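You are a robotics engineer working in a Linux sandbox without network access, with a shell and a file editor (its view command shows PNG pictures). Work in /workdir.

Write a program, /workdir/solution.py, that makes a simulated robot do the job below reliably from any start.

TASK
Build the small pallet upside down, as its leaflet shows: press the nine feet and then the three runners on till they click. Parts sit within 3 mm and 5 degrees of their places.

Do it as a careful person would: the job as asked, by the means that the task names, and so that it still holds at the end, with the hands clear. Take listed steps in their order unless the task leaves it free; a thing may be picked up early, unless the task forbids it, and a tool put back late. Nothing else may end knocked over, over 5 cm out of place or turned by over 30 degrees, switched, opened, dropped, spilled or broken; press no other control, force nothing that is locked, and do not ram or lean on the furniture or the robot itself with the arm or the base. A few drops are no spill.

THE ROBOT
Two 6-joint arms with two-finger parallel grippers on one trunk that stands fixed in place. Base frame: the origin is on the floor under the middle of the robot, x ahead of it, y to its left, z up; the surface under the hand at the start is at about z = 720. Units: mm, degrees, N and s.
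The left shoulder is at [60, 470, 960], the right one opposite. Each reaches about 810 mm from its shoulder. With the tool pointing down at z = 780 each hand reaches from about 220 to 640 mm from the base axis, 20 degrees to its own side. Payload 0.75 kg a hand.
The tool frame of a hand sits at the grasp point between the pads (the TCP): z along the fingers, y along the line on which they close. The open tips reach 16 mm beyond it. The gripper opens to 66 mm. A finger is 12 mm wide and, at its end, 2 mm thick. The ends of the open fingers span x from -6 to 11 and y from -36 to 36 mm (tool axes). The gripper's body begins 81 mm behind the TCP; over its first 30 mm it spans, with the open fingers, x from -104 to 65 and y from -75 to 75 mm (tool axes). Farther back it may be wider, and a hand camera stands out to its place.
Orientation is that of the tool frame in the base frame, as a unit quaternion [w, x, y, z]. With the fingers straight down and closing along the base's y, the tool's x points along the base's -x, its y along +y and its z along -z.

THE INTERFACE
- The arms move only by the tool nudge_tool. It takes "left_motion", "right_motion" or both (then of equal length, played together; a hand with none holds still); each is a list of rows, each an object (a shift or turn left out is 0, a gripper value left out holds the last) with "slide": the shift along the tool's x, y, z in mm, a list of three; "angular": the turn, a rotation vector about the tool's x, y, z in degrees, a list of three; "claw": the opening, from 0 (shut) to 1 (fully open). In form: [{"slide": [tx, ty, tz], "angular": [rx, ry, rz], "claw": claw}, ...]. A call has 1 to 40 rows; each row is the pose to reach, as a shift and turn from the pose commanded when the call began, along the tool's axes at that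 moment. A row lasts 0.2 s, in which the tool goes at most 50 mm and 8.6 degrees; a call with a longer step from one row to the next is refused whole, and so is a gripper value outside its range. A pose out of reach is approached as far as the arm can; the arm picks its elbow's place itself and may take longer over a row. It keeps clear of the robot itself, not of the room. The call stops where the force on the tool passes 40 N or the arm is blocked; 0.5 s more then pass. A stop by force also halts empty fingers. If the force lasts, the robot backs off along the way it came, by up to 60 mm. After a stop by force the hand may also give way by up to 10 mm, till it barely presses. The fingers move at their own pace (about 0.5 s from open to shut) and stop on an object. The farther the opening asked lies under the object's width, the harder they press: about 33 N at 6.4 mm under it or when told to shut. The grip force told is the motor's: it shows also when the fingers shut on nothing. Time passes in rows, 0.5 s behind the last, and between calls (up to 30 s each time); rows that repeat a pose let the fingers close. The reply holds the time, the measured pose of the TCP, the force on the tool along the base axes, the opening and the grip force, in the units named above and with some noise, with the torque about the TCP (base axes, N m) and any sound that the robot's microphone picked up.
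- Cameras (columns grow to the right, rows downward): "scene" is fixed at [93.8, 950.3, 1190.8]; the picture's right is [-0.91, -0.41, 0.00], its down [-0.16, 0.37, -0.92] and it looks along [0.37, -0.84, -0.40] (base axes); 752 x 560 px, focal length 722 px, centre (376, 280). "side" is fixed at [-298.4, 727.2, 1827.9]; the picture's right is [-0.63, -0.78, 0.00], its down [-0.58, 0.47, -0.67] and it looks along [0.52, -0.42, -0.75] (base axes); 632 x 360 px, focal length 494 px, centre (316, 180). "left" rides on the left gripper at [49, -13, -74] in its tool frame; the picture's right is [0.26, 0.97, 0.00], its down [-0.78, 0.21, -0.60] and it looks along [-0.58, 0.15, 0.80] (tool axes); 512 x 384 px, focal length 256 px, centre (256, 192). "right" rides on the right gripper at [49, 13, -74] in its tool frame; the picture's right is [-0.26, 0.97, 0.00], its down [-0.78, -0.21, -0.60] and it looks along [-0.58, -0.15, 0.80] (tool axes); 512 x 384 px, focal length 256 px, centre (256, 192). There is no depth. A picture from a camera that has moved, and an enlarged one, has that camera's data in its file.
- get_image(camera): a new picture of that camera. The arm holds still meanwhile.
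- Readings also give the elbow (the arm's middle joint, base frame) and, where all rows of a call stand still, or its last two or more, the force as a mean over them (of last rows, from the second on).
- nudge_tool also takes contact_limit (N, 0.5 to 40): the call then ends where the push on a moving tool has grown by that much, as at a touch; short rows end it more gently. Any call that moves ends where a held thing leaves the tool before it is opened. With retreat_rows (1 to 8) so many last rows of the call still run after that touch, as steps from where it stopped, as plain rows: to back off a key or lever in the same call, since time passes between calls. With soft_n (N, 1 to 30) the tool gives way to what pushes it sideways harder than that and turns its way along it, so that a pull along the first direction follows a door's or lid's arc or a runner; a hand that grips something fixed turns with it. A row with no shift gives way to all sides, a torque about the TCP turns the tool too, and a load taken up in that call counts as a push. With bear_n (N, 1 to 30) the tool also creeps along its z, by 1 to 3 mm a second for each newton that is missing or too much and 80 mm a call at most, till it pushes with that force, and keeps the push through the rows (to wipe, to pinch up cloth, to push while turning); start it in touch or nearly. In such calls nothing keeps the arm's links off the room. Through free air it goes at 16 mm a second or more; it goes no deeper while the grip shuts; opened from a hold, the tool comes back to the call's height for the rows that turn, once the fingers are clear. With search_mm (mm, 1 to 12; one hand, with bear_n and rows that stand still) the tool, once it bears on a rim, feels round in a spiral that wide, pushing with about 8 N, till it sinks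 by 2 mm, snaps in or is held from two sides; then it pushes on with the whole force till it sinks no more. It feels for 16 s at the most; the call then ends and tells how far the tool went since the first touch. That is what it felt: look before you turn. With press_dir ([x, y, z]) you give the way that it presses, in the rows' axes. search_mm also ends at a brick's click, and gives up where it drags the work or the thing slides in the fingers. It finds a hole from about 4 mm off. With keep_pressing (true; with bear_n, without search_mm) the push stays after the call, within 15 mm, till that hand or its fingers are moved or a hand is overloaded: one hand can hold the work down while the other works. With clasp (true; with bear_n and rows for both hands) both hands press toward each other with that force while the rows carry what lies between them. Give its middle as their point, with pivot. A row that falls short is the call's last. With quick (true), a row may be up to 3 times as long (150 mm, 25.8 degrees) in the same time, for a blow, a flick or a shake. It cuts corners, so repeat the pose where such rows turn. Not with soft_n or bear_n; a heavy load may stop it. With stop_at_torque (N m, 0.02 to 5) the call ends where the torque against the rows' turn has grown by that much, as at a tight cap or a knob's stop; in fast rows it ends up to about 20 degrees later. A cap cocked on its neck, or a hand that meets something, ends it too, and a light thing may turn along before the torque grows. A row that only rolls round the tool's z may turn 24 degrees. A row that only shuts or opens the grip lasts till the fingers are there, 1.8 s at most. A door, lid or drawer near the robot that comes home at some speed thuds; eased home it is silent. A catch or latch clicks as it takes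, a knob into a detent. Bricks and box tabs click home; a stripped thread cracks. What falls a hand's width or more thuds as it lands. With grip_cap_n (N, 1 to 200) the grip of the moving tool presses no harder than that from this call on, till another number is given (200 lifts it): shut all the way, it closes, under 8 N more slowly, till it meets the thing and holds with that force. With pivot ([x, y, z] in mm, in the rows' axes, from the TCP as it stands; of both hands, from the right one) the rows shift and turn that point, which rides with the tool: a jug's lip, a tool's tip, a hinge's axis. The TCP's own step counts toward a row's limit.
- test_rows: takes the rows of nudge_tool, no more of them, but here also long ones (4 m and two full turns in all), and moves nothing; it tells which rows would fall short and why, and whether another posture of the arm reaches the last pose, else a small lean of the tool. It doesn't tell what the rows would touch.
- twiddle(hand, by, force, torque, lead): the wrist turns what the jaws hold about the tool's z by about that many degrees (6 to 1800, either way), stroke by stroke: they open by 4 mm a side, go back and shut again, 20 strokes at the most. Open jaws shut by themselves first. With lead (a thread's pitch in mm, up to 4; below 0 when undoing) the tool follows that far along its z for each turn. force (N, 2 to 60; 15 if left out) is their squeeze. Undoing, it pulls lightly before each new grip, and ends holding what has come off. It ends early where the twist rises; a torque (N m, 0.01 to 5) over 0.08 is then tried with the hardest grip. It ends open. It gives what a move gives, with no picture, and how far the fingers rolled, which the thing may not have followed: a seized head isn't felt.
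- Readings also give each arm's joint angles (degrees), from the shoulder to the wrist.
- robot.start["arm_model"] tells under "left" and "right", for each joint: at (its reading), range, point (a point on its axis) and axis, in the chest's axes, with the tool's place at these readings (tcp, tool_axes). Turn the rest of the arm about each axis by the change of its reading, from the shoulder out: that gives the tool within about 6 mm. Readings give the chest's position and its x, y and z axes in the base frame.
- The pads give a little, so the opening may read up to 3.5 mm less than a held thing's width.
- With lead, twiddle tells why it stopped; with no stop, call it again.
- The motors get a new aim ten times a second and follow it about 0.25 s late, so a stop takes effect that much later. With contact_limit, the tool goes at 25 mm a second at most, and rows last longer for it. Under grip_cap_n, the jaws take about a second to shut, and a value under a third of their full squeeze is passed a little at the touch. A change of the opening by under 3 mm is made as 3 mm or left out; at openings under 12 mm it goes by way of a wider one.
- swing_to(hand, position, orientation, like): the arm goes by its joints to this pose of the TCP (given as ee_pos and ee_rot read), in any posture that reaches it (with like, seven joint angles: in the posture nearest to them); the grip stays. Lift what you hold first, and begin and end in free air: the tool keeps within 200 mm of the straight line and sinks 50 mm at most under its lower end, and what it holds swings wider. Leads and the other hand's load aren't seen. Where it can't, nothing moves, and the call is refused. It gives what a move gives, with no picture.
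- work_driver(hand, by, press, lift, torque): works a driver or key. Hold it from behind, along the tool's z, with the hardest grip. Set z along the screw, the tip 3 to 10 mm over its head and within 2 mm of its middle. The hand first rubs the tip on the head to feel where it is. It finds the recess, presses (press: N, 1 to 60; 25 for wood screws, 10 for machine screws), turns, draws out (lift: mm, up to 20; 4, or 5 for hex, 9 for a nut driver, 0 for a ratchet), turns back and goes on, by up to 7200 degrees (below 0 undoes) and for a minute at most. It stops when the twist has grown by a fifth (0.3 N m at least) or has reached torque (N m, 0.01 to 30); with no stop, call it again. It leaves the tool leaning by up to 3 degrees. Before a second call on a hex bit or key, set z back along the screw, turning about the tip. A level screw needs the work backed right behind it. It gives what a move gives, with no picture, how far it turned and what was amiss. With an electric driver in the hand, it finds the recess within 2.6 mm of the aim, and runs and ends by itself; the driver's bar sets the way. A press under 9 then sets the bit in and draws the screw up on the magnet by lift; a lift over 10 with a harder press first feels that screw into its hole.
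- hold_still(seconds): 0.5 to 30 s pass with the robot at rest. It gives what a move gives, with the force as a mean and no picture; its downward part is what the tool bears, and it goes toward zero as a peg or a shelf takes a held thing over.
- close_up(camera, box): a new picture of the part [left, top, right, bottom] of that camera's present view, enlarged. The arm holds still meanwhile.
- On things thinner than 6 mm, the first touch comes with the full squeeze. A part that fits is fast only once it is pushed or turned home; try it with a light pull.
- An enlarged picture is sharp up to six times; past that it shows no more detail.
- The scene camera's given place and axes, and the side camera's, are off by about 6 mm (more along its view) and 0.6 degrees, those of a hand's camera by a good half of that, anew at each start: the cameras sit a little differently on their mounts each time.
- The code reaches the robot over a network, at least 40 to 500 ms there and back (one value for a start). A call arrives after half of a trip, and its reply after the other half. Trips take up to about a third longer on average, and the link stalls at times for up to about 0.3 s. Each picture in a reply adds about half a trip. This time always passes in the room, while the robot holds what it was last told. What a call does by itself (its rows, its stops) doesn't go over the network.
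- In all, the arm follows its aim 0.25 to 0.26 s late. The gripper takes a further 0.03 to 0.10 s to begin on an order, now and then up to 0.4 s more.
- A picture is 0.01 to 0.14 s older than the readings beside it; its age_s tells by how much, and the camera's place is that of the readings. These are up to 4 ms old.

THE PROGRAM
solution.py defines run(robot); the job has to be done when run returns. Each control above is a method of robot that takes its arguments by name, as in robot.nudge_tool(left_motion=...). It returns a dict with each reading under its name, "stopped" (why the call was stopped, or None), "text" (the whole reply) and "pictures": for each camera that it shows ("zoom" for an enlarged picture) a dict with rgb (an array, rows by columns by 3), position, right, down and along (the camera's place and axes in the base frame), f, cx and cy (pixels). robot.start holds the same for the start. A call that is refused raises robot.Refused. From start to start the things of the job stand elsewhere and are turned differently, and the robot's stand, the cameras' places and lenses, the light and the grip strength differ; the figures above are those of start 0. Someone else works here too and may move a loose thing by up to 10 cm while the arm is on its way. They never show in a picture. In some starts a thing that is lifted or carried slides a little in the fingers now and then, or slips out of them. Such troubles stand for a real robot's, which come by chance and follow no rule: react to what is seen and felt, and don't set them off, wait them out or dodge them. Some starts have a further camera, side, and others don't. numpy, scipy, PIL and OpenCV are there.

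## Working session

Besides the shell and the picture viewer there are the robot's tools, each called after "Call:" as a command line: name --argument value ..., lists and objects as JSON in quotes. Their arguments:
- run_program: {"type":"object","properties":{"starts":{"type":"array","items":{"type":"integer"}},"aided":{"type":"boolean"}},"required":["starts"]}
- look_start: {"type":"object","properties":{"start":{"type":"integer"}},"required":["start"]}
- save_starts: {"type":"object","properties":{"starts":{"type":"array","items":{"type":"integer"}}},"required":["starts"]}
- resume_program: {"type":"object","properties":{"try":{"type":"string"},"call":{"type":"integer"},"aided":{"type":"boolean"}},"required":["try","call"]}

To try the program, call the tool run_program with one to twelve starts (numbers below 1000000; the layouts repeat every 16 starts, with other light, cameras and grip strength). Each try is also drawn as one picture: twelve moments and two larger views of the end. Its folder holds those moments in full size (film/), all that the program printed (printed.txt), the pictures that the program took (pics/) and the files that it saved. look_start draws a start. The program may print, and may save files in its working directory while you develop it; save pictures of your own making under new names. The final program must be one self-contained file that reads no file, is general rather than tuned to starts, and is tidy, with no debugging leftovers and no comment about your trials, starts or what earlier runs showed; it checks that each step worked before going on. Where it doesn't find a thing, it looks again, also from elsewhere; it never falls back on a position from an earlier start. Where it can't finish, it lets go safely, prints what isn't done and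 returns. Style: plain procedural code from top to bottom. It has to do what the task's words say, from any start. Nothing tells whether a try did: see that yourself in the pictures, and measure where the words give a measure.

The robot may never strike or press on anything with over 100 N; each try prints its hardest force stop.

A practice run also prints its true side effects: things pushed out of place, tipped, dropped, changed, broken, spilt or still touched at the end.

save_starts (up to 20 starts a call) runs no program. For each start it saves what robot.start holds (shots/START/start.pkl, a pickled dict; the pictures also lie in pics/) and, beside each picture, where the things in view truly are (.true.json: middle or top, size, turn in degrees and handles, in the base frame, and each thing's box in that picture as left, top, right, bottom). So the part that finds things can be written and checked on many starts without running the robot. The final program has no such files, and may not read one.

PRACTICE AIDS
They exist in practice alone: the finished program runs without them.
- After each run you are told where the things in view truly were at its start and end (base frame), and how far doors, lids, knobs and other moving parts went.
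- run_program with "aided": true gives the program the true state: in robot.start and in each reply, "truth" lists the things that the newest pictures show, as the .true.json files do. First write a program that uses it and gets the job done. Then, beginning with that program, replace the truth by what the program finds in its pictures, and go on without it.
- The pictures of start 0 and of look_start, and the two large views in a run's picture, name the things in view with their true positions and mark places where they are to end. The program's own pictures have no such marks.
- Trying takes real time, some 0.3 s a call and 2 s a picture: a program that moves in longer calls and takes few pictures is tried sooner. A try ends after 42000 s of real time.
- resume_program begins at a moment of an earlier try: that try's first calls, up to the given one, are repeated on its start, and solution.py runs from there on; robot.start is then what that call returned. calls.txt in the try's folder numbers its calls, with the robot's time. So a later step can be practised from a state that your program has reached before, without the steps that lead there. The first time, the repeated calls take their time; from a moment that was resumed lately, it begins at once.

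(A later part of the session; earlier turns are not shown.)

View /workdir/v/a.png

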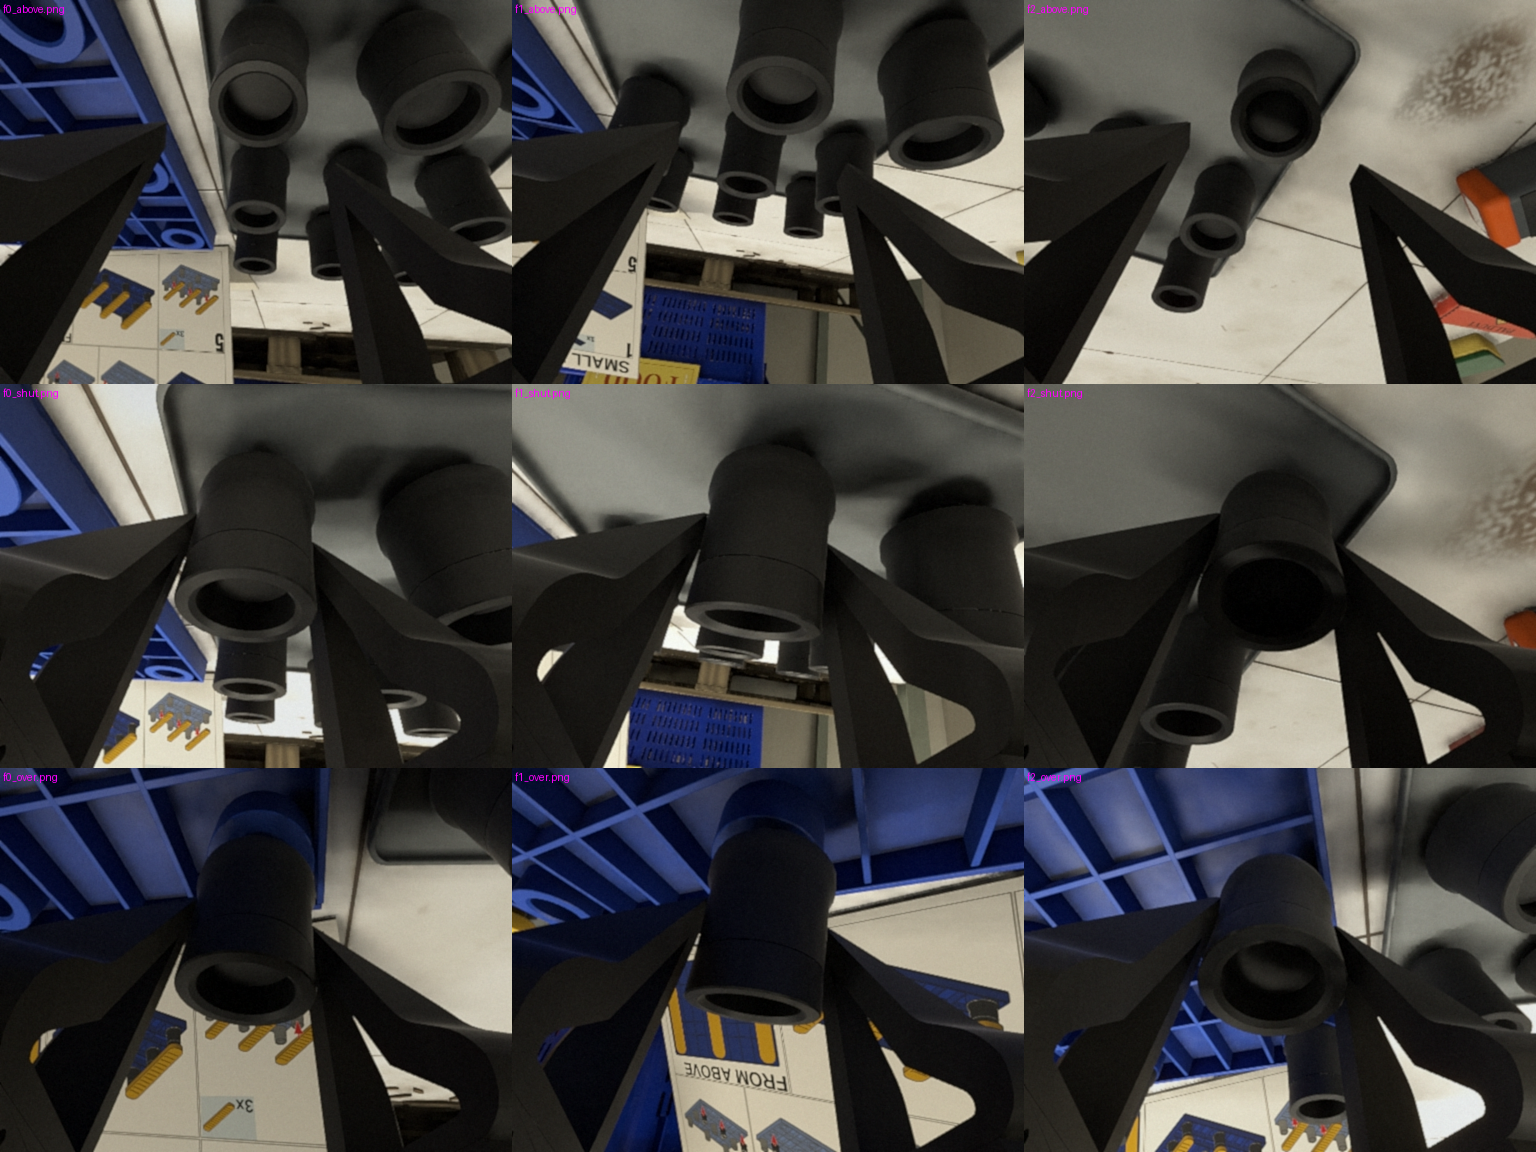

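View /workdir/v/b.png

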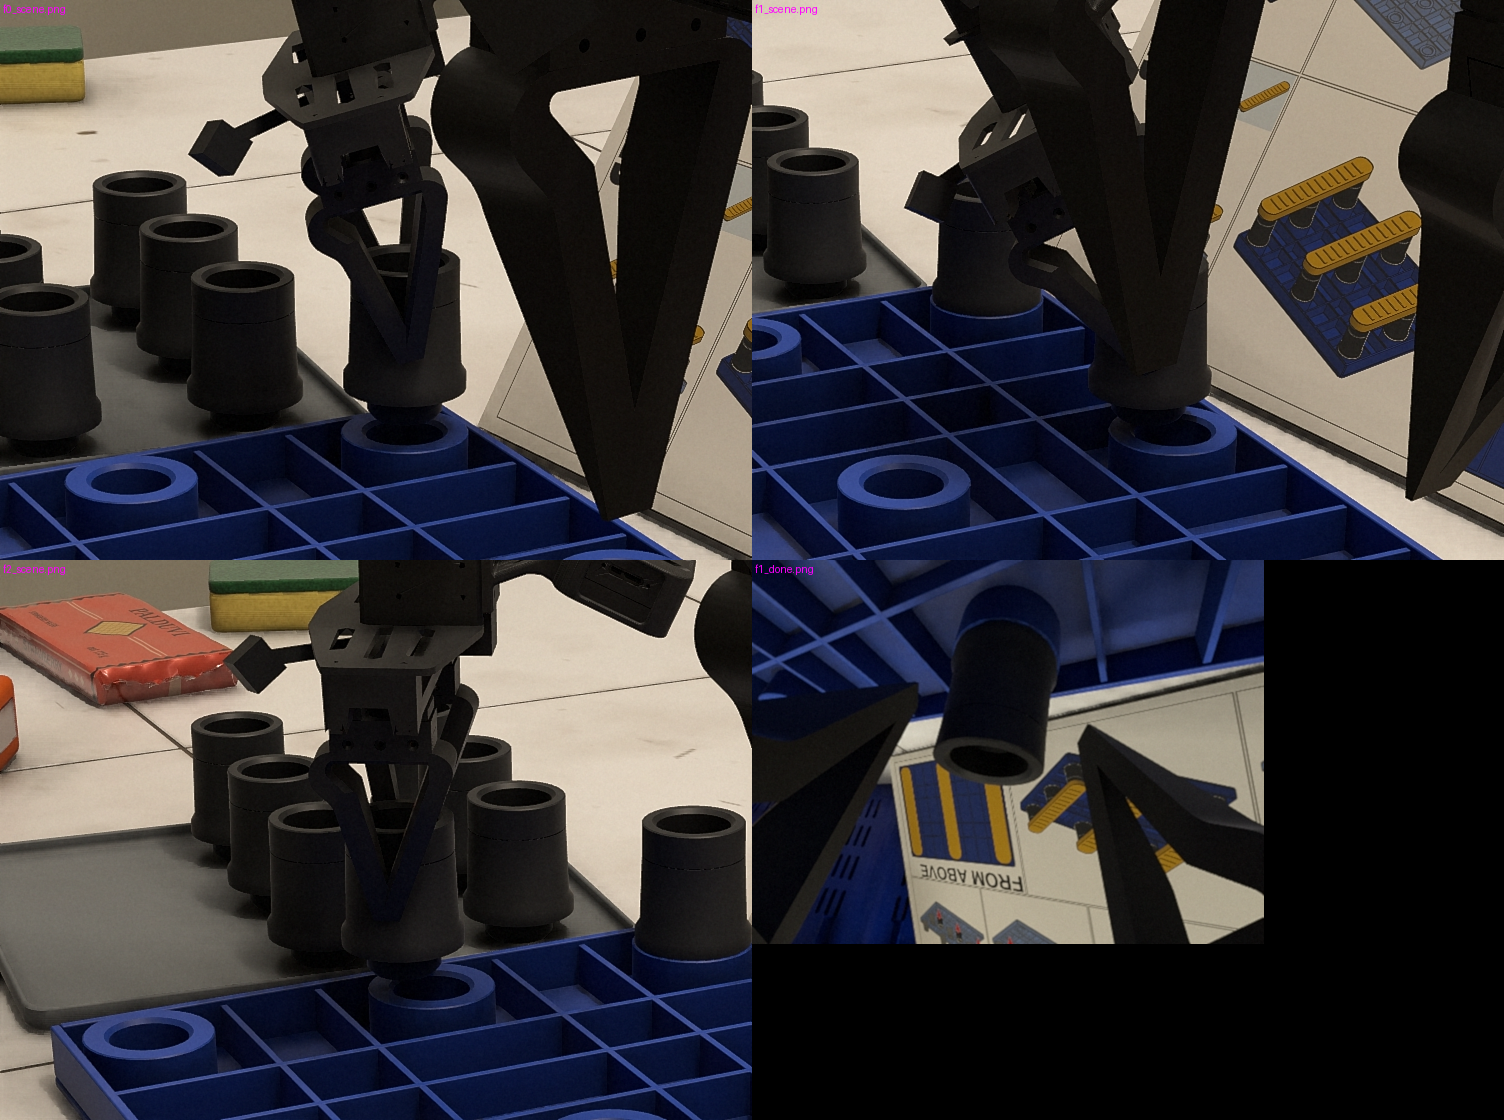

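```bash
cd /workdir && cat src/core.py
```

```text
import cv2
import numpy as np
from scipy.optimize import least_squares
from scipy.spatial.transform import Rotation

SIDE = {"left": 1, "right": -1}
UP = np.array([0.0, 0.0, 1.0])
TABLE_Z = 720.0

UPPER_ARM = np.array([59.55, 0.0, 300.0])
FOREARM = 300.0
HAND_LENGTH = 199.7
JOINT_LOW = np.array([-175.0, -104.0, 2.0, -175.0, -105.0, -175.0])
JOINT_HIGH = np.array([175.0, 70.0, 178.0, 175.0, 126.0, 175.0])

DECK_Z = 746.0
RIB_Z = 742.0
ROW_X = 118.4
COLUMN_Y = 168.0
RING_RADIUS = 25.6
RIBS_X = (-79.2, -39.1, 39.1, 79.2)
RIBS_Y = (-126.0, -84.0, -42.0, 42.0, 84.0, 126.0)
SOCKETS = [(x, y) for x in (ROW_X, 0.0, -ROW_X) for y in (-COLUMN_Y, 0.0, COLUMN_Y)]

# Calibration of an arm: joint offsets (6), camera shift (3) and turn (3), base shift (3) and lean (2), elbow sag.
CALIBRATION_SPREAD = np.array([1.5, 1.0, 1.0, 3, 3, 3, 3, 3, 3, 0.4, 0.4, 0.4, 12, 12, 12, 0.4, 0.4, 0.4])

world = {}
arms = {}


# ---------------------------------------------------------------- geometry

def turn(vector):
    """Rotation matrix of a rotation vector in degrees."""
    return cv2.Rodrigues(np.radians(np.asarray(vector, float)))[0]


def turn_of(matrix):
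    return np.degrees(Rotation.from_matrix(matrix).as_rotvec())


def about_y(degrees):
    c, s = np.cos(np.radians(degrees)), np.sin(np.radians(degrees))
    return np.array([[c, 0, s], [0, 1, 0], [-s, 0, c]])


def about_z(degrees):
    c, s = np.cos(np.radians(degrees)), np.sin(np.radians(degrees))
    return np.array([[c, -s, 0], [s, c, 0], [0, 0, 1]])


def unit(vector):
    return vector / np.maximum(np.linalg.norm(vector, axis=-1, keepdims=True), 1e-9)


def wrap(degrees, period=360.0):
    return (degrees + period / 2) % period - period / 2


def heading(vector):
    return np.degrees(np.arctan2(vector[1], vector[0]))


def pointing(yaw, tilt):
    """Tool axes with the fingers down, leaning by tilt toward the compass direction yaw."""
    return about_z(yaw) @ about_y(180.0 - tilt)


# ---------------------------------------------------------------- kinematics

def shoulder(hand):
    return np.array([60.0, 470.0 * SIDE[hand], 960.0])


def chain(hand, q):
    """Nominal tool place, tool axes and Jacobian (mm and degrees per degree) at joint angles q."""
    sign = -SIDE[hand]
    base = shoulder(hand)
    upper = about_z(sign * q[0]) @ about_y(q[1])
    elbow = base + upper @ UPPER_ARM
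    fore = upper @ about_y(q[2])
    wrist = elbow + FOREARM * fore[:, 2]
    pitched = fore @ about_z(sign * q[3]) @ about_y(q[4])
    axes = pitched @ about_z(sign * q[5])
    place = wrist + HAND_LENGTH * axes[:, 2]
    spin = np.array([sign * UP, upper[:, 1], upper[:, 1], sign * fore[:, 2], pitched[:, 1], sign * axes[:, 2]])
    lever = place - np.array([base, base, elbow, wrist, wrist, wrist])
    return place, axes, np.vstack([np.radians(np.cross(spin, lever)).T, spin.T])


def true_tool(hand, q, calibration=None):
    """Where the tool truly is when the joints read q."""
    c = arms[hand]["calibration"] if calibration is None else calibration
    angles = q + c[:6]
    angles[2] += c[17] * np.sin(np.radians(q[1] + q[2]))
    place, axes, jacobian = chain(hand, angles)
    lean = turn([c[15], c[16], 0.0])
    return shoulder(hand) + c[12:15] + lean @ (place - shoulder(hand)), lean @ axes, jacobian


def true_camera(hand, q, calibration=None):
    c = arms[hand]["calibration"] if calibration is None else calibration
    place, axes, _ = true_tool(hand, q, c)
    return place + axes @ (arms[hand]["camera_place"] + c[6:9]), axes @ turn(c[9:12]) @ arms[hand]["camera_axes"]


def solve_joints(forward, q, place, axes, damping=0.02):
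    """Joint angles near q for which forward(q) gives the pose."""
    weight = np.array([1, 1, 1, 3.0, 3.0, 3.0])
    q = np.array(q, float)
    for _ in range(40):
        p, a, jacobian = forward(q)
        miss = np.r_[place - p, turn_of(axes @ a.T)] * weight
        jacobian = jacobian * weight[:, None]
        step = np.linalg.solve(jacobian.T @ jacobian + damping * np.eye(6), jacobian.T @ miss)
        q += step * min(1.0, 15.0 / max(np.abs(step).max(), 1e-9))
        q[2] = max(q[2], 14.0)
        if np.abs(miss).max() < 0.03 or np.abs(step).max() < 0.003:
            break
    return q


def joints_of(hand, reply):
    """Joint readings, refined by the finer reading of the tool's pose."""
    q = np.delete(np.array(reply[hand + "_joint angles"], float), 2)
    w, x, y, z = reply[hand + "_ee_rot"]
    place, axes, jacobian = chain(hand, q)
    miss = np.r_[reply[hand + "_ee_pos"] - place, turn_of(Rotation.from_quat([x, y, z, w]).as_matrix() @ axes.T)]
    weight = np.array([1 / 0.1] * 3 + [1 / 0.06] * 3)
    jacobian = jacobian * weight[:, None]
    return q + np.linalg.solve(jacobian.T @ jacobian + np.eye(6) / 0.04 ** 2, jacobian.T @ (miss * weight))


def note(reply):
    for hand, arm in arms.items():
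        if hand + "_joint angles" in reply:
            arm["q"] = joints_of(hand, reply)
            arm["width"] = reply[hand + "_grip_width"]
    return reply


def tool(hand):
    return true_tool(hand, arms[hand]["q"])[:2]


def camera_axes_of(picture):
    u, _, vt = np.linalg.svd(np.array([picture["right"], picture["down"], picture["along"]], float).T)
    return u @ vt


def set_up(robot):
    world.clear()
    arms.clear()
    for hand in SIDE:
        q = joints_of(hand, robot.start)
        place, axes, _ = chain(hand, q)
        picture = robot.start["pictures"][hand]
        arms[hand] = {"q": q, "aim": (place, axes), "width": robot.start[hand + "_grip_width"],
                      "calibration": np.zeros(len(CALIBRATION_SPREAD)),
                      "lead": np.zeros(6), "bias": np.array([0.0, -0.6, 0.1, 0.0, -0.3, 0.0]),
                      "camera_place": axes.T @ (np.array(picture["position"]) - place),
                      "camera_axes": axes.T @ camera_axes_of(picture)}


# ---------------------------------------------------------------- pictures

def view_of(picture, place, axes):
    rgb = picture["rgb"].astype(np.float32)
    return {"rgb": rgb, "place": place, "axes": axes, "f": picture["f"],
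            "centre": np.array([picture["cx"] - 0.5, picture["cy"] - 0.5])}


def project(view, points):
    """Pixels and depths of points."""
    local = (np.asarray(points, float) - view["place"]) @ view["axes"]
    depth = local[..., 2]
    pixels = view["f"] * local[..., :2] / np.maximum(depth, 1.0)[..., None] + view["centre"]
    return np.where(depth[..., None] > 1.0, pixels, -1e4), depth


def sample(image, pixels):
    pixels = np.clip(pixels, -1e4, 1e4).astype(np.float32)
    return cv2.remap(image, pixels[..., 0], pixels[..., 1], cv2.INTER_LINEAR)


def plane_grid(centre, half_x, half_y, z, step):
    x, y = np.meshgrid(np.arange(-half_x, half_x + step / 2, step), np.arange(-half_y, half_y + step / 2, step),
                       indexing="ij")
    return np.stack([x + centre[0], y + centre[1], np.full_like(x, z)], -1)


def blue_layers(view):
    """Brightness of a view and its mask of deck-blue pixels."""
    if "blue" not in view:
        rgb = cv2.GaussianBlur(view["rgb"], (0, 0), 0.6)
        view["blue"] = (rgb[..., 2] - 1.15 * np.maximum(rgb[..., 0], rgb[..., 1]) > 6).astype(np.float32)
        view["deck_light"] = 0.5 * (rgb[..., 1] + rgb[..., 2])
    return view["deck_light"], view["blue"]


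# ---------------------------------------------------------------- the deck

def on_deck(deck, x, y, z):
    """World place of a point given in the deck's axes; deck is (x, y, yaw)."""
    return about_z(deck[2]) @ np.array([x, y, z], float) + [deck[0], deck[1], 0.0]


def deck_marks():
    """Points and normals on the rings' outer edges and along the ribs' middles, and which of them are ribs."""
    rows = []
    for x, y in SOCKETS:
        for a in np.radians(np.arange(0, 360, 10)):
            rows.append([x + RING_RADIUS * np.cos(a), y + RING_RADIUS * np.sin(a), DECK_Z, np.cos(a), np.sin(a), 0, 0])
    for x in RIBS_X:
        rows += [[x, y, RIB_Z, 1, 0, 0, 1] for y in np.arange(-189, 190, 6.0) if np.abs(y - np.array(RIBS_Y)).min() > 5]
    for y in RIBS_Y:
        rows += [[x, y, RIB_Z, 0, 1, 0, 1] for x in np.arange(-138, 139, 6.0) if np.abs(x - np.array(RIBS_X)).min() > 5]
    rows = np.array(rows, float)
    return rows[:, :3], rows[:, 3:6], rows[:, 6] > 0


DECK_MARKS = deck_marks()


def peaks(response, offsets):
    """Place and height of the highest peak in each row; the height is 0 where a row has none."""
    inner = response[:, 1:-1]
    crest = np.where((inner >= response[:, :-2]) & (inner >= response[:, 2:]), inner, 0.0)
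    best = crest.argmax(1) + 1
    k = np.arange(len(response))
    a, b, c = response[k, best - 1], response[k, best], response[k, best + 1]
    shift = np.clip(0.5 * (a - c) / np.minimum(a - 2 * b + c, -1e-6), -1, 1)
    return offsets[best] + shift * (offsets[1] - offsets[0]), crest.max(1)


def fit_camera_to_deck(view, deck, reaches, spread):
    """Moves a view's camera until the deck's ribs and rings match; spread is its doubt in mm and degrees."""
    light, blue = blue_layers(view)
    blue = cv2.erode(blue, np.ones((3, 3), np.uint8))
    points, normals, is_rib = DECK_MARKS
    points = points @ about_z(deck[2]).T + [deck[0], deck[1], 0.0]
    normals = normals @ about_z(deck[2]).T
    moved = dict(view)
    prior = np.diag(np.repeat([spread[0], spread[1]], 3) ** -2.0)
    for reach in reaches:
        pixels, depth = project(moved, points)
        along = unit(project(moved, points + np.cross(UP, normals))[0] - pixels)
        across = np.stack([along[:, 1], -along[:, 0]], 1)
        scale = (across * (project(moved, points + normals)[0] - pixels)).sum(1)
        across *= np.sign(scale)[:, None]
        scale = np.maximum(np.abs(scale), 1e-3)
        offsets = np.linspace(-reach, reach, 25)
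        line = pixels[:, None] + across[:, None] * (offsets * scale[:, None])[..., None]
        side = across[:, None] * np.where(is_rib, np.maximum(2.4 * scale, 1.6), np.maximum(0.5 * scale, 1.0))[:, None, None]
        before, middle, after = sample(light, line - side), sample(light, line), sample(light, line + side)
        offset, height = peaks(np.where(is_rib[:, None], middle - 0.5 * (before + after), before - after), offsets)
        seen = (depth > 20) & (scale > 0.2) & (sample(blue, line).min(1) > 0.5)
        found = seen & (height > 4)
        target = pixels + across * (offset * scale)[:, None]
        for _ in range(3):
            local = (points - moved["place"]) @ moved["axes"]
            z = np.maximum(local[:, 2:], 1.0)
            miss = ((target - project(moved, points)[0]) * across).sum(1)
            pull = moved["f"] / z * np.c_[across, -(across * local[:, :2]).sum(1, keepdims=True) / z] @ moved["axes"].T
            jacobian = -np.c_[pull, np.radians(np.cross(points - moved["place"], pull))]
            weight = found / (1 + (miss / (0.2 * reach * scale + 0.1)) ** 2) / (0.6 ** 2 + (0.5 * scale) ** 2)
            weight *= np.where(is_rib, 1.0, 0.5)
            information = jacobian.T @ (jacobian * weight[:, None])
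            so_far = np.r_[moved["place"] - view["place"], turn_of(moved["axes"] @ view["axes"].T)]
            step = np.linalg.solve(information + prior, jacobian.T @ (weight * miss) - prior @ so_far)
            moved["place"] = moved["place"] + step[:3]
            moved["axes"] = turn(step[3:]) @ moved["axes"]
    good = found & (np.abs(miss) < 0.5 + 0.6 * scale)
    moved.update(information=information, matches=int(good.sum()), share=good.sum() / max(seen.sum(), 1),
                 ring_matches=int((good & ~is_rib).sum()))
    return moved


def deck_pattern(step):
    grid = plane_grid((0, 0), 165, 215, 0, step / 3)
    x, y = grid[..., 0], grid[..., 1]
    inside = (np.abs(x) < 150) & (np.abs(y) < 200)
    top = np.zeros_like(inside)
    for sx, sy in SOCKETS:
        top |= np.abs(np.hypot(x - sx, y - sy) - 21) < 4.5
    for rib in RIBS_X:
        top |= inside & (np.abs(x - rib) < 1.5)
    for rib in RIBS_Y:
        top |= inside & (np.abs(y - rib) < 1.5)
    top = cv2.GaussianBlur(top.astype(np.float32), (0, 0), 3.0)[::3, ::3]
    return (top - cv2.GaussianBlur(top, (0, 0), 8 / step)) * inside[::3, ::3], inside[::3, ::3].astype(np.float32)


def search_deck(view, around, span, yaws, scales):
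    """Likely poses (x, y, yaw, scale) of the deck in a view, the best first."""
    step = 3.0
    light, blue = blue_layers(view)
    pattern, inside = deck_pattern(step)
    outline = np.where(inside > 0, 1.0, -3.0).astype(np.float32)
    grid = plane_grid((0, 0), 165 + span, 215 + span, 0, step)
    found = []
    for yaw in yaws:
        for scale in scales:
            pixels = project(view, scale * grid @ about_z(yaw).T + [around[0], around[1], RIB_Z + 1])[0]
            mask, flat = sample(blue, pixels), np.log(sample(light, pixels) + 15)
            mean = cv2.GaussianBlur(flat * mask, (0, 0), 8 / step) / (cv2.GaussianBlur(mask, (0, 0), 8 / step) + 1e-3)
            score = cv2.matchTemplate((flat - mean) * mask, pattern, cv2.TM_CCORR)
            score += 0.02 * cv2.matchTemplate(mask, outline, cv2.TM_CCORR)
            _, value, _, (j, i) = cv2.minMaxLoc(score)
            middle = scale * about_z(yaw) @ [i * step - span, j * step - span, 0]
            found.append((value, (around[0] + middle[0], around[1] + middle[1], yaw, scale)))
    return [pose for _, pose in sorted(found, reverse=True)]


def is_good_fit(fit):
    return fit["matches"] >= 120 and fit["share"] > 0.6 and fit["ring_matches"] >= 20


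def locate_from_deck(view, deck, around, span, yaws):
    """The pose of a poorly known camera in the frame in which the deck lies at the given pose, or None."""
    fits = []
    for x, y, yaw, scale in search_deck(view, around, span, yaws, (0.94, 1.0, 1.06))[:3]:
        back = about_z(deck[2] - yaw)
        guess = dict(view, axes=back @ view["axes"],
                     place=back @ (view["place"] - [x, y, RIB_Z]) / scale + [deck[0], deck[1], RIB_Z])
        fit = fit_camera_to_deck(guess, deck, (9, 9, 6, 6, 4, 2.5, 2), (30, 8))
        fits.append(fit)
        if is_good_fit(fit) and fit["share"] > 0.75:
            break
    best = max(fits, key=lambda fit: fit["matches"])
    return best if is_good_fit(best) else None


# ---------------------------------------------------------------- motion

def send(robot, hand, poses, claw=None, **options):
    """Plays commanded poses (in the readings' frame) as rows, splitting steps that are too long."""
    arm, path = arms[hand], []
    place, axes = arm["aim"]
    for p, a in poses:
        swing = turn_of(a @ axes.T)
        pieces = int(max(np.linalg.norm(p - place) / 48, np.linalg.norm(swing) / 8.3)) + 1
        path += [(place + (p - place) * i / pieces, turn(swing * i / pieces) @ axes) for i in range(1, pieces + 1)]
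        place, axes = p, a
    for first in range(0, len(path), 40):
        place, axes = arm["aim"]
        rows = [{"slide": (axes.T @ (p - place)).tolist(), "angular": turn_of(axes.T @ a).tolist()}
                for p, a in path[first:first + 40]]
        if claw is not None:
            for row in rows:
                row["claw"] = float(claw)
        reply = note(robot.nudge_tool(**{hand + "_motion": rows}, **options))
        arm["aim"] = path[first:first + 40][-1]
        if reply["stopped"]:
            arm["aim"] = chain(hand, arm["q"])[:2]
            break
    return reply


def friction_band(hand, q):
    """How far each joint's command has to lead it, in degrees."""
    radius = np.linalg.norm((chain(hand, q)[0] - shoulder(hand))[:2])
    return np.array([0.18, 0.45 + 0.0012 * radius, 0.35, 0.25, 0.3, 0.25])


def follow(robot, hand, waypoints, claw=None, pace=30.0, learn=True, **options):
    """Leads the joints through waypoints, with the commands ahead of them by the joints' friction."""
    arm = arms[hand]
    waypoints = np.array([arm["q"]] + list(waypoints))
    poses = [chain(hand, q)[:2] for q in waypoints]
    lengths = [max(np.linalg.norm(b[0] - a[0]) / pace, np.linalg.norm(turn_of(b[1] @ a[1].T)) / 5.0, 1e-6)
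               for a, b in zip(poses, poses[1:])]
    marks = np.r_[0, np.cumsum(lengths)]
    count = int(np.ceil(marks[-1])) + 1
    stations = marks[-1] * (0.5 - 0.5 * np.cos(np.pi * np.arange(1, count + 1) / count))
    last, aims = waypoints[0], []
    for s in stations:
        q = np.array([np.interp(s, marks, joint) for joint in waypoints.T])
        arm["lead"] = np.clip(arm["lead"] + (q - last) / 0.2, -1, 1)
        aims.append(chain(hand, q + arm["bias"] + arm["lead"] * friction_band(hand, q))[:2])
        last = q
    reply = send(robot, hand, aims, claw, **options)
    if learn and not reply["stopped"]:
        arm["bias"] = np.clip(arm["bias"] + 0.6 * np.clip(last - arm["q"], -1.5, 1.5), -4, 4)
    return reply


def joint_path(hand, targets):
    """Joint waypoints that take the true tool along straight lines through the target poses."""
    q = arms[hand]["q"]
    place, axes = tool(hand)
    waypoints = []
    for goal_place, goal_axes in targets:
        swing = turn_of(goal_axes @ axes.T)
        pieces = int(max(np.linalg.norm(goal_place - place) / 40, np.linalg.norm(swing) / 15)) + 1
        for i in range(1, pieces + 1):
            q = solve_joints(lambda angles: true_tool(hand, angles), q,
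                             place + (goal_place - place) * i / pieces, turn(swing * i / pieces) @ axes)
            waypoints.append(q)
        place, axes = goal_place, goal_axes
    return waypoints


def move(robot, hand, targets, claw=None, pace=30.0, learn=True, **options):
    return follow(robot, hand, joint_path(hand, targets), claw, pace, learn, **options)


def look(robot, hand, box=None):
    """A view from a hand's camera with its calibrated pose."""
    if box is None:
        picture = robot.get_image(camera=hand)["pictures"][hand]
    else:
        picture = robot.close_up(camera=hand, box=[int(v) for v in box])["pictures"]["zoom"]
    arm = arms[hand]
    axes = camera_axes_of(picture) @ arm["camera_axes"].T
    place = np.array(picture["position"]) - axes @ arm["camera_place"]
    p, a, jacobian = chain(hand, arm["q"])
    weight = np.array([1 / 0.1] * 3 + [1 / 0.02] * 3)
    jacobian = jacobian * weight[:, None]
    miss = np.r_[place - p, turn_of(axes @ a.T)] * weight
    arm["q"] = arm["q"] + np.linalg.solve(jacobian.T @ jacobian + np.eye(6) / 0.2 ** 2, jacobian.T @ miss)
    view = view_of(picture, *true_camera(hand, arm["q"]))
    view.update(hand=hand, q=arm["q"].copy(), width=arm["width"])
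    return view


def park(robot, hand):
    place, axes = tool(hand)
    rest = np.array([300.0, 400.0 * SIDE[hand], 990.0])
    above = np.array([place[0], place[1], max(place[2], 900.0)])
    move(robot, hand, [(above, axes), (rest, pointing(-15.0 * SIDE[hand], 0))])


# ---------------------------------------------------------------- calibration

def fit_calibration(hand, fits):
    """The calibration that best explains the camera poses found from the deck, and each pose's miss in mm."""
    roots = [np.linalg.cholesky(np.linalg.inv(np.linalg.inv(fit["information"] + 1e-4 * np.eye(6))
                                              + np.diag([0.25] * 3 + [0.05] * 3) ** 2)).T for fit in fits]

    def misses(c):
        poses = [true_camera(hand, fit["q"], c) for fit in fits]
        return np.array([np.r_[fit["place"] - p, turn_of(fit["axes"] @ a.T)] for fit, (p, a) in zip(fits, poses)])

    def residuals(c):
        return np.r_[np.concatenate([root @ miss for root, miss in zip(roots, misses(c))]), c / CALIBRATION_SPREAD]

    c = least_squares(residuals, arms[hand]["calibration"], x_scale=CALIBRATION_SPREAD).x
    return c, np.linalg.norm(misses(c) * [1, 1, 1, 4, 4, 4], axis=1)


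# Per pose: place from the deck's middle (y toward the hand's side), height, yaw off the arm's line, tilt, roll.
CALIBRATION_POSES = [(-150, 130, 940, 0, -12, 0), (-60, 230, 860, -20, 5, -45), (-40, 90, 840, 15, 25, 0),
                     (-170, 30, 850, 25, 10, 55), (-130, 60, 900, -30, 20, 15), (-40, 20, 900, 0, 15, -75),
                     (-190, 230, 850, -10, 0, 0), (30, 200, 880, -10, 15, -70), (-110, 110, 830, 10, -10, 20)]


def reach_of(hand, place, axes):
    return np.linalg.norm(place - HAND_LENGTH * axes[:, 2] - shoulder(hand))


def within_reach(hand, place, axes, limit=585.0):
    """The place, drawn toward the shoulder if the wrist could not get there."""
    toward = unit((shoulder(hand) - place) * [1, 1, 0])
    return place + toward * max(0.0, reach_of(hand, place, axes) - limit)


def calibrate(robot, hand):
    """Finds an arm's reading errors from several views of the deck."""
    side, fits = SIDE[hand], []
    for dx, dy, z, yaw, tilt, roll in CALIBRATION_POSES:
        deck = world["deck"]
        place = np.array([deck[0] + dx, deck[1] + side * dy, z], float)
        axes = pointing(heading(place - shoulder(hand)) + side * yaw, tilt) @ about_z(-side * roll)
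        move(robot, hand, [(within_reach(hand, place, axes), axes)])
        view = look(robot, hand)
        fit = locate_from_deck(view, deck, deck, 60, deck[2] + np.arange(-6, 7, 2))
        if fit is not None:
            fits.append(fit)
            arms[hand]["calibration"], misses = fit_calibration(hand, fits)
        else:
            print(hand, "no fit")
    print(hand, arms[hand]["calibration"], misses)
```

```bash
cd /workdir && cat src/dbg.py src/exp2.py; ls; ls runs; cat mont.py vis.py
```

```text
import pickle
np.set_printoptions(precision=2,suppress=True,linewidth=170)
SAVED={}
def err(hand,p,R):
    a,b=tool(hand); return np.r_[a-p,turn_of(b@R.T)]
def save(name,view,**kw):
    v={k:x for k,x in view.items() if k in('place','axes','f','centre','hand','q','width')};v['rgb']=view['rgb'].astype('u1');v.update(kw)
    if 'hand' in v: v['tool']=true_tool(v['hand'],v['q'])[:2]
    pickle.dump(v,open(name+'.pkl','wb'))
    cv2.imwrite(name+'.png',v['rgb'][...,::-1])
def extra(r):
    return [l for l in r['text'].split('\n') if not l.startswith(('left_','right_','chest','time','left joints','right joints'))]
def scene_zoom(robot,name,p,half):
    s=robot.start['pictures']['scene'];v=view_of(s,np.array(s['position']),camera_axes_of(s));uv,d=project(v,p);h=half*s['f']/d
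    box=[int(np.clip(x,0,m)) for x,m in zip([uv[0]-h*1.34,uv[1]-h,uv[0]+h*1.34,uv[1]+h],[752,560,752,560])]
    z=robot.close_up(camera='scene',box=box)['pictures']['zoom'];save(name,view_of(z,np.array(z['position']),camera_axes_of(z)))
def things(r,name): return [t for t in r['truth'] if t['name']==name]
def run(robot):
    set_up(robot)
    dk=things(robot.start,'pallet deck')[0]
    world['deck']=np.array(dk['centre'][:2]+[dk['yaw']+90])
    park(robot,'right')
    calibrate(robot,'left')
    h='left'
    feet=sorted([np.array(t['centre']) for t in things(robot.start,'pallet foot') if t['tilt']==0],key=lambda c:c[0]+.1*c[1])
    for n,(tgt,tilt) in enumerate((((ROW_X,COLUMN_Y),15),((ROW_X,0),30),((0,COLUMN_Y),0))):
        f=feet[n]
        R=pointing(heading(f-shoulder(h)),tilt);g=np.array([f[0],f[1],788-18.])
        move(robot,h,[(np.r_[tool(h)[0][:2],900],tool(h)[1]),(g+[0,0,120],R),(g+[0,0,55],R)],claw=1);print('above',err(h,g+[0,0,55],R))
        save(f'f{n}_above',look(robot,h))
        move(robot,h,[(g+[0,0,40],R)]);print('above',err(h,g+[0,0,40],R))
        move(robot,h,[(g,R)],pace=15);print('at',err(h,g,R))
        save(f'f{n}_at',look(robot,h))
        r=send(robot,h,[arms[h]['aim']]*2,claw=0);print('shut',err(h,g,R),r[h+'_grip_width'],r[h+'_finger_force'])
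        save(f'f{n}_shut',look(robot,h))
        tp,tR=tool(h);foot_in=tR.T@(np.array([f[0],f[1],724.])-tp);foot_in[1]=0;ax_in=tR.T@UP
        s=on_deck(world['deck'],*tgt,DECK_Z);R2=pointing(heading(s-shoulder(h)),tilt);t=s-R2@foot_in
        move(robot,h,[(g+[0,0,100],R),(t+[0,0,90],R2),(t+[0,0,25],R2)]);print('over',err(h,t+[0,0,25],R2))
        for z in (18,12,8):
            move(robot,h,[(t+[0,0,z],R2)]);print('over',err(h,t+[0,0,z],R2))
        v=look(robot,h);save(f'f{n}_over',v)
        scene_zoom(robot,f'f{n}_scene',s+[0,0,60],110)
        r=note(robot.hold_still(seconds=.5));print([x for x in things(r,'pallet foot') if x['centre'][2]>760],s,r[h+'_wrist_force'])
        if n==0:
          for z in np.arange(4,-50,-4.):
            ap,aR=arms[h]['aim'];r=send(robot,h,[(ap-[0,0,4],aR)]);print(z,err(h,t,R2),r[h+'_wrist_force'],r['stopped'],extra(r))
            if r['stopped'] or 'click' in r['text']: break
        elif n==1:
            for b in (5,15,30):
                r=note(robot.nudge_tool(left_motion=[{}]*8,bear_n=b,press_dir=(R2.T@-UP).tolist()));print('bear',b,err(h,t,R2),r[h+'_wrist_force'],r['stopped'],extra(r))
                if 'click' in r['text']: break
        else:
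            r=note(robot.nudge_tool(left_motion=[{}]*3,bear_n=25,search_mm=5,press_dir=(R2.T@-UP).tolist()));print('search',err(h,t,R2),r[h+'_wrist_force'],r['stopped'],extra(r))
        print([x for x in things(r,'pallet foot') if x['centre'][2]>760],things(r,'pallet deck'))
        save(f'f{n}_in',look(robot,h))
        r=note(robot.nudge_tool(left_motion=[{'claw':1}]*2));print('open',err(h,t,R2),r[h+'_wrist_force'],extra(r))
        r=note(robot.nudge_tool(left_motion=[{'slide':(R2.T@UP*z).tolist()} for z in (25,50,75,100)]));print('up',err(h,t,R2),r[h+'_wrist_force'],extra(r))
        p,a,_=chain(h,arms[h]['q']);qq=Rotation.from_matrix(a).as_quat()
        r=note(robot.swing_to(hand=h,position=p.tolist(),orientation=[qq[3],*qq[:3]],like=r[h+'_joint angles']));print('swing',chain(h,arms[h]['q'])[0]-p,r['time'],extra(r))
        arms[h]['aim']=(p,a)
        save(f'f{n}_done',look(robot,h))
        print([x for x in things(r,'pallet foot') if x['centre'][2]>760],arms[h]['bias'])
cal1.py
cal2.py
fit1.py
fit2.py
fit3.py
fr1.py
fr2.py
kin.py
mont.py
pics
refit.py
runs
shots
solution.py
src
start0
v
vis.py
002_start1
003_start12
004_start5
004_start8
005_start10
005_start2
006_start2
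006_start8
007_start8
import sys
from PIL import Image, ImageDraw
def mont(files,out,cols=2,scale=1.0,label=True):
    ims=[Image.open(f).convert('RGB') for f in files]
    ims=[i.resize((int(i.width*scale),int(i.height*scale)),Image.LANCZOS) for i in ims]
    w=max(i.width for i in ims);h=max(i.height for i in ims)
    rows=(len(ims)+cols-1)//cols
    im=Image.new('RGB',(w*cols,h*rows))
    for k,i in enumerate(ims):
        if label: ImageDraw.Draw(i).text((3,3),files[k].split('/')[-1],fill=(255,0,255))
        im.paste(i,((k%cols)*w,(k//cols)*h))
    im.save(out)
if __name__=='__main__':
    mont(sys.argv[4:],sys.argv[1],int(sys.argv[2]),float(sys.argv[3]))
import numpy as np, cv2, pickle
from scipy.spatial.transform import Rotation as Rot
from PIL import Image
np.set_printoptions(precision=2,suppress=True,linewidth=170)
def camR(c): 
    M=np.array([c['right'],c['down'],c['along']]).T
    u,_,vt=np.linalg.svd(M); return u@vt
def proj(c,P,R=None,t=None):
    R=camR(c) if R is None else R; t=np.array(c['position']) if t is None else t
    Q=(np.asarray(P,float)-t)@R
    return np.stack([c['f']*Q[...,0]/Q[...,2]+c['cx']-.5,c['f']*Q[...,1]/Q[...,2]+c['cy']-.5],-1),Q[...,2]
def rect(c,x0,x1,y0,y1,z,res=1.,R=None,t=None,img=None):
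    xs=np.arange(x1,x0,-res);ys=np.arange(y1,y0,-res)
    X,Y=np.meshgrid(xs,ys,indexing='ij')
    uv,d=proj(c,np.stack([X,Y,np.full_like(X,z)],-1),R,t)
    uv[d<1]=-100
    return cv2.remap(c['rgb'] if img is None else img,uv[...,0].astype('f4'),uv[...,1].astype('f4'),cv2.INTER_LINEAR)
def tile(ims,cols,out):
    h=max(i.shape[0] for i in ims);w=max(i.shape[1] for i in ims)
    rows=(len(ims)+cols-1)//cols
    M=np.zeros((rows*h,cols*w,3),np.uint8)
    for k,i in enumerate(ims):
        if i.ndim==2: i=np.dstack([i]*3)
        M[(k//cols)*h:(k//cols)*h+i.shape[0],(k%cols)*w:(k%cols)*w+i.shape[1]]=i
    Image.fromarray(M).save(out)
```

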